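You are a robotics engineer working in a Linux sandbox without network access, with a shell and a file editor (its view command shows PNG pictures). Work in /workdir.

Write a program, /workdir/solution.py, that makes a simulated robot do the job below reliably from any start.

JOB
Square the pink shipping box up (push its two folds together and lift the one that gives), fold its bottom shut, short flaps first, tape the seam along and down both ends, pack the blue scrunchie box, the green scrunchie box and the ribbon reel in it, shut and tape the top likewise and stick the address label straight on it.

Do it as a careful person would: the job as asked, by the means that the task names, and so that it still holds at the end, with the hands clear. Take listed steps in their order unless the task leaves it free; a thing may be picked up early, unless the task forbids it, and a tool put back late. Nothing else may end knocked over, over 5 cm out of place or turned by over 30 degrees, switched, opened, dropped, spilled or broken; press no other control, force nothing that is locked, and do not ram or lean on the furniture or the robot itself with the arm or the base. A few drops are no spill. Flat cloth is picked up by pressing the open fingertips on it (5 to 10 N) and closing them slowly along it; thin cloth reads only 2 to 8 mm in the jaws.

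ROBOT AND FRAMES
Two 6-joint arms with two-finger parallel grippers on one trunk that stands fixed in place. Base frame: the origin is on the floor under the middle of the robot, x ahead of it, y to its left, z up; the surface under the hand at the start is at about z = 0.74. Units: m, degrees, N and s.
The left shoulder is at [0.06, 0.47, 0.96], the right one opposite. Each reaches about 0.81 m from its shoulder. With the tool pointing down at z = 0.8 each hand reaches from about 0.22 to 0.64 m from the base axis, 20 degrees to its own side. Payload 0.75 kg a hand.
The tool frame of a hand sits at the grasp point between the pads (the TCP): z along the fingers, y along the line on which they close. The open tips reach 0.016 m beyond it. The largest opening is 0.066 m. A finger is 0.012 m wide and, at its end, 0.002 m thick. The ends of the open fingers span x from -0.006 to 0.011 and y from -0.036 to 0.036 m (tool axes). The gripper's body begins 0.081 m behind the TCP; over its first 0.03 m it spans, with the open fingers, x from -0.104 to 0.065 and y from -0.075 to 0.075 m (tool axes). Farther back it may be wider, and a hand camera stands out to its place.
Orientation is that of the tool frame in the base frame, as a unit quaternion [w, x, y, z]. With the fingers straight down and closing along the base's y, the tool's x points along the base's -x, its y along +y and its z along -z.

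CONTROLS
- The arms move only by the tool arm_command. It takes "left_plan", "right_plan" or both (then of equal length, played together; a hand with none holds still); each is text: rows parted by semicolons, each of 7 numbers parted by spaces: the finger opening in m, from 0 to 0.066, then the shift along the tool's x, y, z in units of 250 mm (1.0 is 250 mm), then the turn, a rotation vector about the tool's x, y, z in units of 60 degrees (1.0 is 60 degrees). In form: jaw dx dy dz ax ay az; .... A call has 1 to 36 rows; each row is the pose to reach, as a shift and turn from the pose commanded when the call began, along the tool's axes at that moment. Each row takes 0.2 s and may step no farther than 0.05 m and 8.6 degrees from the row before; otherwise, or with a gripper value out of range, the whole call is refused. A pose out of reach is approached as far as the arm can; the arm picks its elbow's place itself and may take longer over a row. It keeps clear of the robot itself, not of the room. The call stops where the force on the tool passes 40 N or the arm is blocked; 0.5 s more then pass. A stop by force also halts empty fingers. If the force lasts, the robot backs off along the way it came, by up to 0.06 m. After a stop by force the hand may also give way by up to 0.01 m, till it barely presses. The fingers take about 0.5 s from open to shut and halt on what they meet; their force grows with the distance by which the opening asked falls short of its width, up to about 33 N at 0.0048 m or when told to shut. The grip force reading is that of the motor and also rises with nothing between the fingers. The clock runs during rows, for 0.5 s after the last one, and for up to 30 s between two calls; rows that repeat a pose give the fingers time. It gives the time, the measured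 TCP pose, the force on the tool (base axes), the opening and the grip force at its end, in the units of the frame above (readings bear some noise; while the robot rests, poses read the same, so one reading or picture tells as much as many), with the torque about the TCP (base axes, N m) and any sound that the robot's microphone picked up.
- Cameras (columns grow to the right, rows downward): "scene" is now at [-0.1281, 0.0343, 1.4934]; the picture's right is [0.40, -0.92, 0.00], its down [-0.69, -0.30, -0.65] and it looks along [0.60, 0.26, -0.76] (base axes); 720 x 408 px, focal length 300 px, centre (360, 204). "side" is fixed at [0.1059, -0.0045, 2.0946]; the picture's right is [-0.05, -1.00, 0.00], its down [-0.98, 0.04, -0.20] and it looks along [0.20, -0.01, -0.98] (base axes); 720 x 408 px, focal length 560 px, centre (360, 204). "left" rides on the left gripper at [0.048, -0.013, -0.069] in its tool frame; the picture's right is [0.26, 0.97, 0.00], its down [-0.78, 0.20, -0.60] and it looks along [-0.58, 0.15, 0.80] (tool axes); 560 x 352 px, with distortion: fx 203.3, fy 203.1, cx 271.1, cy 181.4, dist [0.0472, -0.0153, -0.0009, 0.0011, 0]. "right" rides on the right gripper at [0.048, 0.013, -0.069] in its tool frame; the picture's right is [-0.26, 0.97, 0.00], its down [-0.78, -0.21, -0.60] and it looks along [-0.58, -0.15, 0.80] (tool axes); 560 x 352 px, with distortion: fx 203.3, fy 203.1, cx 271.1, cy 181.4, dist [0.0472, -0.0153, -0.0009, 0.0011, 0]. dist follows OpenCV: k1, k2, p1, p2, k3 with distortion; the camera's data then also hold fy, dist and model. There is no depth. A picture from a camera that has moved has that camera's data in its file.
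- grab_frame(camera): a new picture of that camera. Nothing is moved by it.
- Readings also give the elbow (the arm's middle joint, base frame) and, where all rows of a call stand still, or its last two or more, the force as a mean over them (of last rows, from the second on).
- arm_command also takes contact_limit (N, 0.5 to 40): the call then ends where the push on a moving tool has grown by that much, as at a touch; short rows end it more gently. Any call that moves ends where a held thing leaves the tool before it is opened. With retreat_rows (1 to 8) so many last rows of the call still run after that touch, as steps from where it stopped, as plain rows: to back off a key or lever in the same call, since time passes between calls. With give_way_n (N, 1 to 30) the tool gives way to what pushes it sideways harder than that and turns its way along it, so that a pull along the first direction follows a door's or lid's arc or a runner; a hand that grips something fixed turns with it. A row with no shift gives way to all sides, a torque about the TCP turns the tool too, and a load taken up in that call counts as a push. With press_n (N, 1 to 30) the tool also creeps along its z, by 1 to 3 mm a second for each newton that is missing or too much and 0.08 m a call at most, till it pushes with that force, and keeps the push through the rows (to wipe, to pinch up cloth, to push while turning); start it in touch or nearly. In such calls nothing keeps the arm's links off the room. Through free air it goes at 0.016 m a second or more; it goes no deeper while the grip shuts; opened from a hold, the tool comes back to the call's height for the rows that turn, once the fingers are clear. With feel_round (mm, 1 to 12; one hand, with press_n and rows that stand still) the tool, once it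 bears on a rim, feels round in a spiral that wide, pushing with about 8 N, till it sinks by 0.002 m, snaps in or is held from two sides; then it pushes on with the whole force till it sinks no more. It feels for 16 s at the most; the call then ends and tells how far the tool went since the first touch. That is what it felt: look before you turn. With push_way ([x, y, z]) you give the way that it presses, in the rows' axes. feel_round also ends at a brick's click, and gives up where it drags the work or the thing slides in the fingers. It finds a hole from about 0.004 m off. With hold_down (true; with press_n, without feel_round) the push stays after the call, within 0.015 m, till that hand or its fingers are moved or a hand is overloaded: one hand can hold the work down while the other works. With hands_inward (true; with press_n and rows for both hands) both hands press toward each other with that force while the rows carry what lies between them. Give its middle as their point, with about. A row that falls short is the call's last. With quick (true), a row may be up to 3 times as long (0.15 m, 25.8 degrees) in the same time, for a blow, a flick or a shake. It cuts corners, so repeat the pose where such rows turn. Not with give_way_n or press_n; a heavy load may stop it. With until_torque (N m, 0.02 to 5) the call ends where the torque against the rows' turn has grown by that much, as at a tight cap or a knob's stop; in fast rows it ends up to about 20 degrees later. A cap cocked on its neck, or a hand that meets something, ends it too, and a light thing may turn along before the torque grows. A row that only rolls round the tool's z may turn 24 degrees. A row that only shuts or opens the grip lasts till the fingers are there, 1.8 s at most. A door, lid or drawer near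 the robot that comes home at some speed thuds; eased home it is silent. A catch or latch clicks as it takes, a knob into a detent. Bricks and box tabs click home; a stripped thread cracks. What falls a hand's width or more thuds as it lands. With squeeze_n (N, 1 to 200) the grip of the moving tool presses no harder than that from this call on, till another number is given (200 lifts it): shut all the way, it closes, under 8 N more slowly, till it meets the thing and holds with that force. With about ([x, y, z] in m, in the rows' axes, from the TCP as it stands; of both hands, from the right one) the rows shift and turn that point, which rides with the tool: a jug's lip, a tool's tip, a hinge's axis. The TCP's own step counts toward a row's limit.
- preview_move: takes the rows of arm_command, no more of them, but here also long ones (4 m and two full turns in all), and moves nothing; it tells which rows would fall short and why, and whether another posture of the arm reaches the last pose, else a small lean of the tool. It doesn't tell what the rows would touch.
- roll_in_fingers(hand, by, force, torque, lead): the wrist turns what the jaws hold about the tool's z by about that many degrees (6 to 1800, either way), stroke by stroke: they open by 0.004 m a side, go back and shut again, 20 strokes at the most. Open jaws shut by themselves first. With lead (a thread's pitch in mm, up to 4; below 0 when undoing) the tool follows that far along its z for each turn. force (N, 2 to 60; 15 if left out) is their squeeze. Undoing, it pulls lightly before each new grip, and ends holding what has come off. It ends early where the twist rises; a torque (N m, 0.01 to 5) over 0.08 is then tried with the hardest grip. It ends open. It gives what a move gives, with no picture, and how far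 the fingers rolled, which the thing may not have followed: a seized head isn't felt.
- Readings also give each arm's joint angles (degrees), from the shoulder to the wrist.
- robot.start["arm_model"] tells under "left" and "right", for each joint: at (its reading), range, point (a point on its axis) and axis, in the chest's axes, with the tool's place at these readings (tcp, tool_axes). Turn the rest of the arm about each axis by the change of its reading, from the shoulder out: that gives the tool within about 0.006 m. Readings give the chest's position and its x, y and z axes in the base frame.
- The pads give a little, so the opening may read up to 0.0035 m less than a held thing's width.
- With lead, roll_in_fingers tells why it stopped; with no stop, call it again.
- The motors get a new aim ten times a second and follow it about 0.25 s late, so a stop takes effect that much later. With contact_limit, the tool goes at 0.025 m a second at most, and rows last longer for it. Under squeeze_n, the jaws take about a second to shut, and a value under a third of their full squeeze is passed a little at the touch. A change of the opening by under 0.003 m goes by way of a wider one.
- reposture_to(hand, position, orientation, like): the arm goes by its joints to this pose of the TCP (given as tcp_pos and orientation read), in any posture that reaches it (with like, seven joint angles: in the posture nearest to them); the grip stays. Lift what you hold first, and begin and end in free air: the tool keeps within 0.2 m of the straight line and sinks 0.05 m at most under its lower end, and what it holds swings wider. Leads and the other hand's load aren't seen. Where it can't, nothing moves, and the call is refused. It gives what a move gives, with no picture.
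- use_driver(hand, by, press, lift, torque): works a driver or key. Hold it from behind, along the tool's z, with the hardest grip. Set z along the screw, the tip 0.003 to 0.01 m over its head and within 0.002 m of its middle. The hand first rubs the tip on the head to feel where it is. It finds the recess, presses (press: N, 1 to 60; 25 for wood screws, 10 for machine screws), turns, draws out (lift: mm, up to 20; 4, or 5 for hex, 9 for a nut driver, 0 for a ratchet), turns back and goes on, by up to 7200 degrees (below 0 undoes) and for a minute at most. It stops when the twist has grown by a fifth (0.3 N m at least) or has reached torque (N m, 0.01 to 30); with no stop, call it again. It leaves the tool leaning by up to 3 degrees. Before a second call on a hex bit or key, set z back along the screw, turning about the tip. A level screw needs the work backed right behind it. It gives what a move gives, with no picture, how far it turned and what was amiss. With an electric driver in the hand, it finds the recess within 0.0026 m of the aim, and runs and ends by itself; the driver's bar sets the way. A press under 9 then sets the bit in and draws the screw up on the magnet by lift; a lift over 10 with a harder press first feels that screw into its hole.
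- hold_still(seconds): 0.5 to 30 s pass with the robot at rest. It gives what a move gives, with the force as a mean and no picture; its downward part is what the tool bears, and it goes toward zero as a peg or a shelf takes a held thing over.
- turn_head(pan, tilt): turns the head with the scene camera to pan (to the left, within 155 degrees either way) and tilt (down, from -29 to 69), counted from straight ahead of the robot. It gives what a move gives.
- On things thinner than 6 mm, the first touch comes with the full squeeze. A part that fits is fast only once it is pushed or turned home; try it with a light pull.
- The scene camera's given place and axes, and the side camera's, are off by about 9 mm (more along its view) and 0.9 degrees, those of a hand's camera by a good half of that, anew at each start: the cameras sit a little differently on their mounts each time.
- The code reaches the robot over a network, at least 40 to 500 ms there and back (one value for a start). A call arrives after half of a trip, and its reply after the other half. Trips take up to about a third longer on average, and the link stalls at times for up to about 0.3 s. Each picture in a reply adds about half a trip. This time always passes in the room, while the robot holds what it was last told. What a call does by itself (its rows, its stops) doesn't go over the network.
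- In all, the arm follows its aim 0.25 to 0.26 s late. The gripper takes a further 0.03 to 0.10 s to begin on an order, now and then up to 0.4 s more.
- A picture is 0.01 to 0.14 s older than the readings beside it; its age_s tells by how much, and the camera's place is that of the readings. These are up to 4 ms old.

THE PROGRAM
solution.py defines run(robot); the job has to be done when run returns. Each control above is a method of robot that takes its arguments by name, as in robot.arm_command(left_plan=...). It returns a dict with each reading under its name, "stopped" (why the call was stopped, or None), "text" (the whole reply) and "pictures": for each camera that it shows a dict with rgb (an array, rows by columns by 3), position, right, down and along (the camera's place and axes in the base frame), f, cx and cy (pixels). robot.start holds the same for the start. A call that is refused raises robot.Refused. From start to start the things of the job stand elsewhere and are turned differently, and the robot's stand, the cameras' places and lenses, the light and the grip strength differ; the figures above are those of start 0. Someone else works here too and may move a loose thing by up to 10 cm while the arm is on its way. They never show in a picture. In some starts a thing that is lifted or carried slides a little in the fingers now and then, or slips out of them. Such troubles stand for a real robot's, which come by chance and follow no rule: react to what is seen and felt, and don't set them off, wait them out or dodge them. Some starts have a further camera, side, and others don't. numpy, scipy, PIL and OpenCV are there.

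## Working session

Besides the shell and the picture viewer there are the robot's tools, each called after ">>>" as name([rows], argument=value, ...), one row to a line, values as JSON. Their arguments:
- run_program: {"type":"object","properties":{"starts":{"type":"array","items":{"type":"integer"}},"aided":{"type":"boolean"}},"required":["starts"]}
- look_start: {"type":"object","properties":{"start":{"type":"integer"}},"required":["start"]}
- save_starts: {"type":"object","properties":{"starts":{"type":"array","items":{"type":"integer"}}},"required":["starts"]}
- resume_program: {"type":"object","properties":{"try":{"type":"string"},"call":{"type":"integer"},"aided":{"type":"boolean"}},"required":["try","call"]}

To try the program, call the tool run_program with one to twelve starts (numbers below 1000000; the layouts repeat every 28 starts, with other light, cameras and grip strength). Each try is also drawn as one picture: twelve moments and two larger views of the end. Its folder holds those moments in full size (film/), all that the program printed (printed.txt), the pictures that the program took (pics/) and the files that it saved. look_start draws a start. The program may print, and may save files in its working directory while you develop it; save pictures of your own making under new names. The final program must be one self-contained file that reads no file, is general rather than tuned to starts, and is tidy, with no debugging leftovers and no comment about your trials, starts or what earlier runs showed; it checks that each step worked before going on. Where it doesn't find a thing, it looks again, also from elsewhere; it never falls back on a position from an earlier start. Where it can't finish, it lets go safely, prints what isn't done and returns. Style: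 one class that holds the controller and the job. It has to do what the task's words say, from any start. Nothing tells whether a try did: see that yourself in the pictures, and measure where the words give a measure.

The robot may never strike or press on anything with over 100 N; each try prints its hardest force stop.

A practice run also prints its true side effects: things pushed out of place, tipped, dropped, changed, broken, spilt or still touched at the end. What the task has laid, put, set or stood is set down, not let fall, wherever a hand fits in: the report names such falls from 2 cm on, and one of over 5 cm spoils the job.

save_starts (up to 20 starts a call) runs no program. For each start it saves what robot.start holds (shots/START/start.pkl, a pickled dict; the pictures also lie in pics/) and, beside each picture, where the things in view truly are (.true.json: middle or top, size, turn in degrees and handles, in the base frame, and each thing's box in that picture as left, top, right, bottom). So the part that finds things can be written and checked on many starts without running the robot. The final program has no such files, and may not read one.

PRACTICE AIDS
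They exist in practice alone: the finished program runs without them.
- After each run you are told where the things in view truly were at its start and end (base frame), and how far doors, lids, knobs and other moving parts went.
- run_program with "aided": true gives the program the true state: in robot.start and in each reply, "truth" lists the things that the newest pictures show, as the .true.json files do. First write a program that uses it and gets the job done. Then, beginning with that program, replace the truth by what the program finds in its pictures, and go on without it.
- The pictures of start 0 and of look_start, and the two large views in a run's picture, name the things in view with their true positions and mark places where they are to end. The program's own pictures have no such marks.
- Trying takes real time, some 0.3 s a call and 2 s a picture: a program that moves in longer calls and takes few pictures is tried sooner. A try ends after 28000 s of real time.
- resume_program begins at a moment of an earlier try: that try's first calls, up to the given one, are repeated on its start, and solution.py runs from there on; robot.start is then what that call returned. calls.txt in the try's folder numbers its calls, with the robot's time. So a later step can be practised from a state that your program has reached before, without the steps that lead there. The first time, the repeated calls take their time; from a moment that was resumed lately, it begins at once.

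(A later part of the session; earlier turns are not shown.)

View /workdir/tmp/a.png

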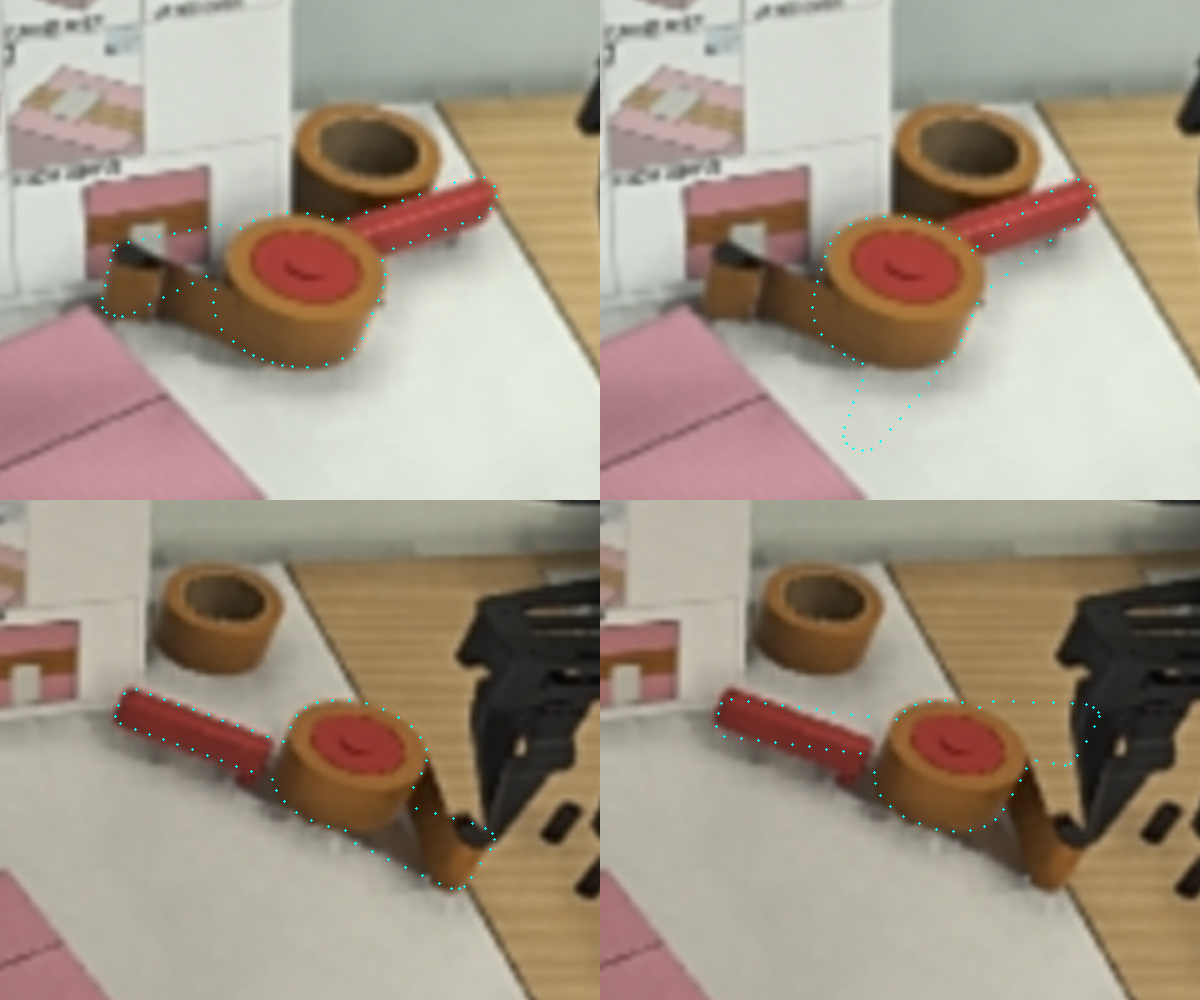

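```bash
cd /workdir; ls; ls dev | tr '\n' ' '; wc -l dev/p*.py; cat mk.sh; cat dev/e44.py; cat dev/all.sh
```

```text
dev
last.sh
lib_view.py
mk.sh
pics
runs
shots
show.sh
solution.py
start0
tmp
all.sh base.py calfit.py calfit2.py calfit3.py dbg.py dry.py e1.py e10.py e11.py e12.py e13.py e14.py e15.py e16.py e17.py e18.py e19.py e2.py e20.py e21.py e22.py e23.py e24.py e25.py e26.py e27.py e28.py e29.py e3.py e30.py e31.py e32.py e33.py e34.py e35.py e36.py e4.py e40.py e41.py e42.py e43.py e44.py e45.py e46.py e47.py e48.py e49.py e5.py e50.py e51.py e52.py e6.py e7.py e8.py e9.py ed.py ed1.py ed2.py ed3.py ed4.py ed5.py f1.py f2.py fl.py geo.py handview.py lab.py layouts.py old_ctl.py old_dbg.py old_job.py old_job2.py p0_head.py p1_see.py p2_ctl.py p3_look.py p4_items.py p5_open.py p6_box.py p7_tape.py p8_pack.py p9_job.py t1.py t2.py t3.py t4.py tc.py tp.py v0.py v1.py v10.py v11.py v12.py v13.py v14.py v15.py v2.py v20.py v21.py v22.py v23.py v24.py v25.py v3.py v4.py v5.py v6.py v7.py v8.py v9.py w1.py w10.py w11.py w12.py w13.py w14.py w15.py w16.py w17.py w18.py w2.py w3.py w4.py w5.py w6.py w7.py w8.py w9.py    191 dev/p0_head.py
   409 dev/p1_see.py
   297 dev/p2_ctl.py
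   162 dev/p3_look.py
   138 dev/p4_items.py
   178 dev/p5_open.py
   166 dev/p6_box.py
   218 dev/p7_tape.py
   164 dev/p8_pack.py
    31 dev/p9_job.py
  1954 total
#!/bin/bash
# mk.sh eN.py : development build
cd /workdir/dev; cat p0_head.py p1_see.py p2_ctl.py p3_look.py p4_items.py p5_open.py p6_box.py p7_tape.py p8_pack.py p9_job.py dbg.py "$@" > ../solution.py; python3 -c "import ast;ast.parse(open('/workdir/solution.py').read())"
def main(robot): begin(robot).do()
#!/bin/bash
# all.sh N...: dry runs
for i in "$@"; do echo "-- $i: $(W=0.002 python3 dry.py $i 2>&1 | grep -a 'Unreach\|Error\|Failed\|dry ok\|CANNOT' | grep -av raise | cut -c1-110| tr '\n' '|')"; grep -a "TIGHT\|FAILED" ../tmp/dry/log.txt | grep -av "grip'\|_gun\|label" | awk '$4<-4 || $1=="FAILED"' | cut -c1-150 ; done
```

```bash
cd /workdir/dev; cat p7_tape.py
```

```text
    # ------------------------------------------------------------------ taping

    def gun_grip_at(self, place):
        """Pose of the right hand on the handle of a gun that lies at this place."""
        u = heading(place[2])
        return vec(*place[:2], 0) + rz(place[2]) @ GUN_GRIP, tool(cos(GUN_PITCH) * u - sin(GUN_PITCH) * UP, x=-u)

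    def take_gun(self, attempt):
        if attempt or "gun" not in self.walls:
            self.survey("gun", hands=["right"])
        seen = self.things["gun"]
        p, R = self.gun_grip_at(seen)
        self.jaw["right"] = 0.05
        self.bring(right=(p - 0.06 * R[:, 2] + 0.06 * UP, R @ ry(-10)), raised=True)
        if not self.confirm("gun", self.look("right")) or np.linalg.norm(self.things["gun"][:2] - seen[:2]) > 0.02:
            raise Failed("the tape gun is no longer where it was")
        self.err("gun")
        place = self.things["gun"]
        p, R = self.gun_grip_at(place)
        self.move("right", p - 0.045 * R[:, 2], R, speed=0.1)
        self.learn("right")
        if not self.move("right", p, speed=0.06) or not self.clasp("right", 0.019, 0.025):
            raise Failed("the fingers missed the tape gun's handle")
        self.gun_axes = R.T @ rz(place[2]) @ ry(3)
        if self.gun_home is None:
            self.gun_home = place
        body = np.vstack([*gun_handle((0, 0, 0)), gun_roll((0, 0, 0))[0][::3], ROLLER + 0.027 * UP, ROLLER - 0.027 * UP])
        self.carried["right"] = 0.3, self.gun_axes @ vec(0.07, 0.015, 0), (body - GUN_GRIP) @ self.gun_axes.T
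        self.contact["right"] = self.gun_axes @ (ROLLER - GUN_GRIP)
        del self.walls["gun"]
        self.carry("right", "tape gun", 0.015, [(p + 0.02 * UP,), (p + 0.12 * UP, R @ ry(-20))], speed=0.08)

    def return_gun(self):
        """Lays the gun back where it first lay, unless it has left the hand."""
        p, R = self.gun_grip_at(self.gun_home)
        self.bring(right=(p + 0.12 * UP, R @ ry(-20)), raised=True)
        if self.width("right") > 0.015:
            self.go(right=[(p + 0.02 * UP, R), (p + 0.001 * UP,)], speed=0.06)
            self.carried["right"] = None
            self.grip("right", 0.05)
            self.go(right=[(p - 0.05 * R[:, 2],), (p - 0.06 * R[:, 2] + 0.1 * UP, R @ ry(-15))])
            self.put_on_map("gun", self.gun_home)
        self.carried["right"], self.contact["right"] = None, TIP

    def gun_pose(self, along, height, lean, against=0.0, down=0.0):
        """Way point of the right hand that has the roller's middle this far along the seam and over the flaps,
        and pushes with it along the seam and down. The gun is turned off square only as far as the arm needs."""
        c, e, n = self.frame()
        square = np.column_stack([sin(lean) * e - cos(lean) * UP, cos(lean) * e + sin(lean) * UP, -n]) @ self.gun_axes.T
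        for turn in range(10):
            R = rz(-turn * np.sign(along)) @ square
            p = c + along * e + (0.003 + height) * UP - R @ self.contact["right"]
            q = inverse("right", p, R, vec(0, 0, 0, 0, -1e6, 0))
            if q is not None and q[2] > 28 and q[3] > 0 and within_limits(q - self.offset["right"], 2):
                break
        return p, R, None, against * e - down * UP

    def see_held_gun(self):
        """Measures how the gun sits in the hand: it may have turned both ways, and slid along and across its handle."""
        view, (p, R) = self.look("scene"), self.here("right")

        def axes(slip):
            return self.gun_axes @ ry(slip[0]) @ rz(slip[1])

        def placed(points, slip):
            return p + slip[4:] + (points - GUN_GRIP + vec(slip[2], 0, slip[3])) @ (R @ axes(slip)).T

        terms = [(view, hue, lambda slip, shape=shape: [placed(solid, slip) for solid in shape((0, 0, 0))])
                 for hue, shape in ((red, gun_handle), (amber, gun_tape))]
        best, slip = np.zeros(2), None
        for turn, slide in ((0, 0), (-7, 0), (7, 0), (0, 0.01), (0, -0.01)):
            found, _, agree = fit(terms, (turn, 0, 0, slide, 0, 0, 0), (5, 1.2, 0.006, 0.005, 0.0025, 0.0025, 0.0025), (12, 8, 5, 3, 2))
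            if agree.sum() > best.sum() + 0.05:
                best, slip = agree, found
            if best.min() > 0.5:
                break
        self.gun_note(slip, best, placed)
        if best.mean() > 0.3:
            self.contact["right"] = (placed(ROLLER, slip) - p) @ R
            self.gun_axes = axes(slip)

    def steer(self, spots, speed):
        """Takes the roller through these spots (see gun_pose); after a stop it goes on without pushing."""
        way = [self.gun_pose(*spot) for spot in spots]
        for _ in range(3):
            if self.go(right=way, speed=speed, turn=15):
                return
            self.ease_off("right")
            if self.carried["right"] and self.width("right") < 0.015:
                self.carried["right"] = None
                return
            passed = np.argmin([np.linalg.norm(p - self.aim("right")[0]) for p, *_ in way])
            way, speed = [(p, R, None, FREE) for p, R, *_ in way[passed:]], 0.7 * speed
        raise Failed("the tape gun meets something")

    def roll(self, *spots, speed=0.035):
        """Steers the roller; true if tape is heard to come off the roll."""
        before = len(self.heard)
        self.steer(spots, speed)
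        self.roll_note()
        if self.width("right") < 0.015:
            raise Failed("the tape gun has left the hand")
        return "rip" in self.heard[before:]

    def lift_gun(self):
        """Takes the gun off the box, wherever it is, and back past the left hand."""
        (c, e, _), (p, R) = self.frame(), self.here("right")
        along, height = np.array([e, UP]) @ (p + R @ self.contact["right"] - c)
        if along < -END + 0.02 and height < 0.005:
            self.steer([(-END - 0.028, height, 56), (-END - 0.036, height + 0.013, 35), (-END - 0.032, 0.04, 20)], 0.035)
        else:
            out = along + 0.02 * (height < 0)
            self.steer([(out, height + 0.005, 15), (out, 0.05, 15)], 0.06)
        self.steer([(0, 0.06, 20), (0.1, 0.06, 10)][int(along > 0):], 0.08)

    def tape_right_end(self):
        """Rolls up the right end. The gun gives in the fingers, so the hand goes deeper till the tape takes."""
        self.roll((END + 0.038, 0.03, 10), (END + 0.034, -0.047, 10), speed=0.08)
        self.learn("right")
        for wall in END + vec(0.01, -0.002, -0.012):
            if self.roll((wall, -0.047, 10), (wall, -0.047, 10, -PUSH), (wall, -0.018, 10, -PUSH)):
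                return self.roll((wall, -0.002, 10, -PUSH))
            self.roll((END + 0.03, -0.02, 10), (END + 0.03, -0.047, 10), speed=0.06)
        raise Failed("the tape does not take on the right end")

    def tape_seam(self, top):
        """Rolls along the seam and on past its end, as the roller may trail; halfway the left hand makes room."""
        self.roll((END + 0.011, 0.016, 10), (END - 0.003, 0.015, 11), (END - 0.005, top + 0.001, 13, 0, PUSH), (0.028, top, 15, 0, PUSH))
        c, e, n = self.frame()
        slant = tool(0.65 * e - 0.55 * n - 0.52 * UP, x=-UP)
        spot = c - 0.05 * e + 0.056 * n + 0.003 * UP - slant @ TIP
        self.shift("left", 0.04 * UP)
        self.go(left=[(spot + 0.035 * UP, slant, 0.0)])
        self.go(left=[(spot + 0.012 * UP,), (spot,), (spot, None, None, -20 * UP)], speed=0.05)
        self.see_standing()
        self.roll((-0.06, top, 18, 0, PUSH), (-END + 0.005, top - 0.001, 20, 0, PUSH), (-END - 0.04, top, 20, 0, PUSH / 2))

    def tape_left_end(self):
        """Rolls down the left end, with the gun leant far over: so it presses harder, and its blade keeps off the box.
        True if the tape came this far in one piece."""
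        self.roll((-END - 0.042, 0.008, 30), (-END - 0.034, 0.004, 52), (-END - 0.022, -0.005, 68))
        whole = "snap" not in self.heard
        for wall in -END + vec(-0.003, 0.007, 0.016):
            if self.roll((wall, -0.006, 76), (wall, -0.006, 76, PUSH), (wall, -0.018, 74, PUSH), (wall, -0.03, 71, PUSH),
                         (wall, -0.039, 68, PUSH), (wall - 0.006, -0.039, 67)):
                break
            self.roll((-END - 0.022, -0.035, 66), (-END - 0.022, -0.002, 68))
        return whole

    def begin_tape(self, attempt):
        """With the left hand holding the flaps: takes the gun and starts the strip on the right end."""
        self.take_gun(attempt)
        with self.holding_gun():
            self.bring(right=self.gun_pose(END + 0.037, 0.055, 10), raised=True)
            self.see_held_gun()
            self.go(left=(None, None, None, -22 * UP))
            self.see_standing()
            self.save("t%d" % self.upright)
            self.tape_right_end()

    @contextmanager
    def holding_gun(self):
        """Puts the gun back where the work with it fails."""
        try:
            yield
        except Failed:
            self.lift_gun()
            self.return_gun()
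            raise

    def tape_missing(self):
        """The parts of the box that are no yellower along their middle than beside it."""
        c, e, n = self.frame()
        self.jaw.update(dict.fromkeys(HANDS, OPEN))
        self.bring(*[(c - 0.18 * inward + 0.085 * UP, tool(cos(70) * inward - sin(70) * UP, x=-inward)) for inward in (e, -e)])
        views = {hand: self.look(hand) for hand in HANDS}
        self.park(*HANDS)
        self.see_standing()
        c, e, n = self.frame()
        parts = {"seam": (self.look("scene"), c + np.outer(np.linspace(-0.09, 0.09, 19), e) + 0.004 * UP)}
        for hand in HANDS:
            parts[hand + " end"] = views[hand], c + MIRROR[hand] * END * e - np.outer(np.linspace(0.012, 0.03, 5), UP)

        def taped(view, line):
            blues = np.array([view.share(lambda r, b, light: b, line + aside * n) for aside in (-0.042, 0.042, -0.005, 0, 0.005)])
            return blues[:2].max(0) - blues[2:].mean(0) > 0.22

        log('   tape', *('%s %s' % (k, ''.join('%d' % x for x in taped(*part))) for k, part in parts.items()))
        return [name for name, part in parts.items() if taped(*part).mean() < 0.9]

    def hold_seam_anew(self):
        """Sets the left hand on the shut flaps again, and draws the box back to where it is taped."""
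        self.see_standing(doubt=2)
        hold, slant = self.seam_hold()
        self.jaw["left"] = OPEN
        self.bring(left=(hold + 0.08 * UP, slant), raised=True)
        self.go(left=[(hold + 0.012 * UP,), (hold,), (hold, None, None, -12 * UP)], speed=0.06)
        self.set_box((*TAPING_PLACE, self.box[3]))
        self.go(left=self.seam_hold(), speed=0.04, turn=10)

    def tape(self, attempt):
        """Lays one strip over the shut flaps and down both ends, and puts the gun back."""
        if attempt:
            self.hold_seam_anew()
        self.persist(self.begin_tape, ["right"])
        with self.holding_gun():
            self.heard = []
            self.tape_seam(0.006 - 0.002 * attempt)
            whole = self.tape_left_end()
        self.lift_gun()
        self.shift("left", 0.06 * UP)
        self.return_gun()
        missing = self.tape_missing()
        if missing:
            raise Failed("no tape is seen on the " + " and the ".join(missing))
        if not whole:
            raise Failed("the tape tore on the way")
```

```bash
cd /workdir/dev; cat p2_ctl.py
```

```text
class Packer:
    def __init__(self, robot):
        self.robot = robot
        self.last = robot.start
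        self.offset = {h: np.zeros(6) for h in HANDS}  # true joint angles less the readings
        self.trim = {h: np.zeros((2, 6)) for h in HANDS}  # learnt lag of each joint, going down and up
        self.way = {h: np.zeros(6) for h in HANDS}  # which way each joint last went, -1 to 1
        self.carried = {h: None for h in HANDS}
        self.jaw = {h: OPEN for h in HANDS}
        self.force = {h: FREE for h in HANDS}  # the push that the tool is to exert
        self.contact = {h: TIP for h in HANDS}  # where it does so, in the tool frame
        self.joints = {h: self.read_joints(h) for h in HANDS}  # true angles aimed at
        self.sent = {h: self.read_pose(h) for h in HANDS}  # the pose that the robot was told
        self.unsure = set(HANDS)  # hands whose told pose is not exactly known
        self.heard = []
        self.error = {"left": np.zeros(12), "right": np.zeros(12), "scene": np.zeros(6)}  # see View.correct
        self.grey = {}
        self.things = {}  # name: x, y and yaw
        self.walls = {"table": [(0.5, 0, 0, 2, 2, TABLE)], "platform": [(-0.11, 0, 0, 0.6, 2, 0.838)]}  # see gap_to
        self.missed = []  # poses in which the fingers failed to take an item
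        self.edges = None  # the table's near x and left y
        self.leaflet = 0.53  # nothing tall stands nearer than this
        self.box = None  # the opened box's middle (x, y), its yaw and the angle between its walls
        self.upright = False
        self.flaps = np.zeros(4)  # see standing_carton
        self.gun_axes = self.gun_home = None  # the held gun's axes in the tool frame, and where it first lay

    # ------------------------------------------------------------------ arm control

    def read_joints(self, hand):
        """The joint angles as read; the tool's pose gives them with less noise."""
        q = np.delete(np.array(self.last[hand + "_joint angles"], float), 2)
        steady = inverse(hand, *self.read_pose(hand), q)
        return steady if steady is not None and np.abs(steady - q).max() < 0.6 else q

    def read_pose(self, hand):
        w, x, y, z = self.last[hand + "_orientation"]
        return vec(*self.last[hand + "_tcp_pos"]), Rotation.from_quat([x, y, z, w]).as_matrix()

    def here(self, hand):
        """Where the tool truly is."""
        q = self.read_joints(hand)
        p, R = forward(hand, q + self.offset[hand])
        return p + self.read_pose(hand)[0] - forward(hand, q)[0], R

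    def aim(self, hand):
        return forward(hand, self.joints[hand])

    def short(self, hand):
        """How far the tool lies off its aim: what it touches pushes it this way."""
        return self.here(hand)[0] - self.aim(hand)[0]

    def tip(self, hand):
        p, R = self.here(hand)
        return p + R @ TIP

    def span(self):
        return np.linalg.norm(self.tip("left") - self.tip("right"))

    def width(self, hand):
        return self.last[hand + "_gripper_width"]

    def command_for(self, hand, q, way, force):
        """The pose to ask for so that the soft joints come to the true angles q, and push with that force."""
        loads = joint_loads(hand, q, self.carried[hand])
        down, up = self.trim[hand]
        lag = SAG * loads - way * (DRAG + DRAG_PER_LOAD * np.abs(loads)) + (up + down + way * (up - down)) / 2
        asked = q - self.offset[hand] - lag + GIVE * joint_efforts(hand, q, force, self.contact[hand])
        asked[2] = max(asked[2], 14.0)
        return forward(hand, asked)

    def reach(self, hand, p, R, like=None):
        q = inverse(hand, p, R, like)
        if q is None or not within_limits(q - self.offset[hand]):
            raise Unreachable(f"the {hand} hand cannot reach {np.round(p, 3)}")
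        return q

    def play(self, tracks, **options):
        """Runs tracks (hand: list of true joint angles, opening and push) together. False if the robot stopped."""
        count = max(len(track) for track in tracks.values())
        state = {h: (self.sent[h], self.joints[h], self.way[h]) for h in tracks}
        rows = []
        for k in range(count):
            goal, parts = {}, 1
            for hand, track in tracks.items():
                q, jaw, force = track[min(k, len(track) - 1)]
                pose, before, way = state[hand][:3]
                way = np.clip(way + 6 * (q - before) / DRAG, -1, 1)
                goal[hand] = (self.command_for(hand, q, way, force), q, way, jaw, force)
                parts = max(parts, np.linalg.norm(goal[hand][0][0] - pose[0]) / 0.048,
                            np.linalg.norm(turn_of(pose[1].T @ goal[hand][0][1])) / 8.4)
            parts = int(np.ceil(parts))
            for i in range(1, parts + 1):
                rows.append({h: (blend(state[h][0], goal[h][0], i / parts), *goal[h][1:]) for h in tracks})
            state = goal
        calls = int(np.ceil(len(rows) / 36))
        for k in range(calls):
            if not self.send(rows[k * len(rows) // calls:(k + 1) * len(rows) // calls], options):
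                return False
        return True

    def send(self, rows, options):
        plans = {}
        for hand in rows[0]:
            p0, R0 = self.sent[hand]
            numbers = [(jaw, *(R0.T @ (p - p0) / 0.25), *(turn_of(R0.T @ R) / 60))
                       for (p, R), _, _, jaw, _ in (row[hand] for row in rows)]
            plans[hand + "_plan"] = "; ".join(" ".join(f"{x:.5f}" for x in row) for row in numbers)
        self.last = self.robot.arm_command(**plans, **options)
        for hand in rows[0]:
            self.sent[hand], self.joints[hand], self.way[hand], self.jaw[hand], self.force[hand] = rows[-1][hand]
        self.heard += re.findall(r"\w+", " ".join(re.findall(r"heard:(.*)", self.last["text"])))
        astray = [h for h in rows[0] if np.linalg.norm(self.short(h)) > 0.008 and f"{h} hand out of reach" in self.last["text"]]
        for hand in rows[0] if self.last["stopped"] else astray:
            self.joints[hand] = self.read_joints(hand) + self.offset[hand]
            self.way[hand], self.force[hand] = np.zeros(6), FREE
            self.sent[hand] = self.read_pose(hand)
            self.unsure.add(hand)
        return not self.last["stopped"] and not astray

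    def lines(self, ways, speed, turn):
        """Tracks for straight lines through (position, axes, opening, push); None or left out means unchanged."""
        now = {h: (*self.aim(h), self.jaw[h], self.force[h]) for h in ways}
        q = {h: self.joints[h] for h in ways}
        tracks = {h: [] for h in ways}
        for k in range(max(len(way) for way in ways.values())):
            goal, steps = {}, 1
            for hand, way in ways.items():
                given = (*(way[k] if k < len(way) else ()), None, None, None, None)
                goal[hand] = tuple(old if new is None else new for old, new in zip(now[hand], given))
                steps = max(steps, np.linalg.norm(goal[hand][0] - now[hand][0]) / (0.2 * speed),
                            np.linalg.norm(goal[hand][3] - now[hand][3]) / 4,
                            np.linalg.norm(turn_of(now[hand][1].T @ goal[hand][1])) / (0.2 * turn))
            steps = int(np.ceil(steps - 1e-6))
            for hand in ways:
                for i in range(1, steps + 1):
                    q[hand] = self.reach(hand, *blend(now[hand], goal[hand], i / steps), q[hand])
                    tracks[hand].append((q[hand], goal[hand][2], now[hand][3] + i / steps * (goal[hand][3] - now[hand][3])))
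            now = goal
        return tracks

    def go(self, left=None, right=None, speed=0.15, turn=36, **options):
        ways = {h: w if isinstance(w, list) else [w] for h, w in zip(HANDS, (left, right)) if w}
        return self.play(self.lines(ways, speed, turn), **options)

    def both(self, pairs, **options):
        return self.go(left=[pair[0] for pair in pairs], right=[pair[1] for pair in pairs], **options)

    def move(self, hand, p=None, R=None, jaw=None, **options):
        return self.go(**{hand: (p, R, jaw)}, **options)

    def shift(self, hand, by, **options):
        return self.go(**{hand: (self.aim(hand)[0] + by, None, None, FREE)}, **options)

    def grip(self, hand, jaw, **options):
        return self.play({hand: [(self.joints[hand], jaw, self.force[hand])] * 2}, **options)

    def clasp(self, hand, thinnest, thickest):
        """Shuts the fingers; true if they hold something of the right width."""
        self.grip(hand, 0)
        if not thinnest < self.width(hand) < thickest:
            self.grip(hand, 0)
        return thinnest < self.width(hand) < thickest

    def carry(self, hand, name, thinnest, way, **options):
        if not self.go(**{hand: way}, **options) or self.width(hand) < thinnest:
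            raise Failed(f"the {name} did not stay in the {hand} hand, or it met something")

    def learn(self, *hands):
        """After a move through free air: takes what each joint still lags into its trim."""
        for hand in hands:
            error = np.clip(self.read_joints(hand) + self.offset[hand] - self.joints[hand], -0.6, 0.6)
            self.trim[hand][0] += 0.6 * error * (self.way[hand] < -0.9)
            self.trim[hand][1] += 0.6 * error * (self.way[hand] > 0.9)

    def wait(self, seconds):
        self.last = self.robot.hold_still(seconds=seconds)

    def jump(self, hand, q):
        """Lets the robot go to these joint angles by itself, which also makes the told pose known."""
        way = np.clip(6 * (q - self.joints[hand]) / DRAG, -1, 1)
        pose = self.command_for(hand, q, way, FREE)
        x, y, z, w = Rotation.from_matrix(pose[1]).as_quat()
        try:
            self.last = self.robot.reposture_to(hand=hand, position=pose[0].tolist(),
                                                orientation=[float(v) for v in (w, x, y, z)],
                                                like=np.insert(q - self.offset[hand], 2, 0).tolist())
        except self.robot.Refused:
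            return False
        self.sent[hand], self.joints[hand], self.way[hand], self.force[hand] = pose, q, way, FREE
        self.unsure.discard(hand)
        return True

    def ease_off(self, hand):
        """After a stop: raises the arm a little, to a pose that is known."""
        self.jump(hand, self.read_joints(hand) + self.offset[hand] - vec(0, 1, 0, 0, 0, 0))

    # ------------------------------------------------------------------ ways through the room

    def room(self, hand, p, R, jaw=None, ignore=(), arms=()):
        """How far the hand in this pose keeps from everything, and from the arms named."""
        points = p + hand_points(hand, self.jaw[hand] if jaw is None else jaw) @ R.T
        if self.carried[hand]:
            points = np.vstack([points, p + self.carried[hand][2] @ R.T])
        x, y, z = points.T
        gaps = [gap_to(wall, points) for name, walls in self.walls.items() if name not in ignore for wall in walls]
        for arm in arms:
            tcp, axes, elbow, wrist, _ = links(arm, self.joints[arm])
            gaps.append(cdist(points, tcp + hand_points(arm, self.jaw[arm]) @ axes.T).min(1) - 0.012)
            gaps.append(cdist(points, np.linspace(wrist, elbow, 9)).min(1) - 0.045)
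        return float(np.min([*gaps, np.max([0.8 * (self.leaflet - x) + 0.5 * (z - TABLE), y - 0.06, z - 1.01], axis=0)]))

    def fits(self, hand, poses, raised=False, jaw=None, ignore=(), stretch=0.58):
        """The least room along these poses; below 0 also where the arm cannot follow them with ease."""
        try:
            q, least = self.posture(hand, *poses[0][:2], raised), 1.0
            for p, R, *_ in poses:
                before, q = q, self.reach(hand, p, R, q)
                far = np.linalg.norm(p - 0.2 * R[:, 2] - SHOULDER[hand])
                if far > stretch or np.abs(q - before).max() > 100 or not within_limits(q, 7) or abs(q[4]) < 6:
                    return -1.0
                least = min(least, self.room(hand, p, R, jaw, ignore))
            return least
        except Unreachable:
            return -1.0

    def posture(self, hand, p, R, raised=False):
        """Joint angles for a pose, with the wrist bent down or raised."""
        return self.reach(hand, p, R, vec(0, 0, 0, 0, -1e6 if raised else 1e6, 0))

    def sweep(self, hand, *postures):
        """The track through these joint angles with all joints turning evenly."""
        track, start = [], self.joints[hand]
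        for q in postures:
            steps = int(np.ceil((np.abs(q - start) / (4.5, 4.5, 4.5, 7, 7, 8)).max() - 0.01))
            track += [(start + (q - start) * (i + 1) / steps, self.jaw[hand], FREE) for i in range(steps)]
            start = q
        return track or [(start, self.jaw[hand], FREE)]

    def route(self, hand, goal, resting):
        """A track to the joint angles goal that keeps clear of everything, rising on the way as far as needed."""
        ends = [(*forward(hand, q), q) for q in (self.joints[hand], goal)]
        rooms = [self.room(hand, p, R, arms=resting) for p, R, _ in ends]
        options = []
        for rise, inward, roll_first in product(np.arange(0, 0.29, 0.04), (0, 0.5), (0, 0.5, -0.5)):
            level = min(p[2] for p, _, _ in ends) + rise
            over = [inverse(hand, p + max(level - p[2], 0) * (UP + inward * unit((SHOULDER[hand] - p) * (1, 1, 0))), R, q)
                    for p, R, q in ends]
            if any(q is None or not within_limits(q - self.offset[hand]) for q in over):
                continue
            middle = over[0] + (over[1] - over[0]) * (0.5 + roll_first * vec(0, 0, 0, 1, -1, 0))
            track = self.sweep(hand, over[0], middle, over[1], goal)
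            spare = 1.0
            for q, *_ in track:
                p, R = forward(hand, q)
                needed = min(0.025, *(room + 0.3 * np.linalg.norm(p - end[0]) for room, end in zip(rooms, ends)))
                spare = min(spare, self.room(hand, p, R, arms=resting) - needed)
            if spare > -0.003:
                return track
            options.append((spare, len(options), track))
        return max(options)[2] if options else self.sweep(hand, goal)

    def travel(self, **goals):
        """Takes hands through free air to these joint angles."""
        for attempt in range(3):
            for hand in self.unsure & set(goals):
                self.ease_off(hand)
            self.play({hand: self.route(hand, q, set(HANDS) - set(goals)) for hand, q in goals.items()})
            off = {hand: np.abs(self.read_joints(hand) + self.offset[hand] - q) for hand, q in goals.items()}
            for hand in goals:
                if np.linalg.norm(self.short(hand)) < 0.01 and hand not in self.unsure and off[hand].max() > 25:
                    self.jump(hand, goals[hand])
            if all(np.linalg.norm(self.here(hand)[0] - forward(hand, q)[0]) < 0.012 for hand, q in goals.items()):
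                return self.learn(*goals)
            self.unsure.update(goals)
        raise Failed("an arm does not get where it is sent")

    def bring(self, left=None, right=None, raised=False):
        """Takes hands through free air to these poses."""
        self.travel(**{hand: self.posture(hand, *pose[:2], raised) for hand, pose in zip(HANDS, (left, right)) if pose})

    def park(self, *hands):
        """Takes hands out of the scene camera's view of the table."""
        self.travel(**{h: self.posture(h, vec(0.27, -0.39 * MIRROR[h] - 0.02, 1.08), tool(-UP, x=vec(-1, 0, 0))) for h in hands})

    def withdraw(self, *hands):
        """Lets go, backs hands away from whatever they touch, and parks them."""
        for hand in hands:
            if 0.0008 < self.width(hand) and self.jaw[hand] == 0:
                self.grip(hand, min(self.width(hand) + 0.016, OPEN))
            self.carried[hand] = None
            p, R = self.aim(hand)
            for away in (0.04 * UP - 0.05 * R[:, 2], -0.05 * R[:, 2]):
                if self.room(hand, p, R) < 0.03 and inverse(hand, p + away, R) is not None:
                    self.shift(hand, away, speed=0.08)
                    break
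        self.park(*hands)
```

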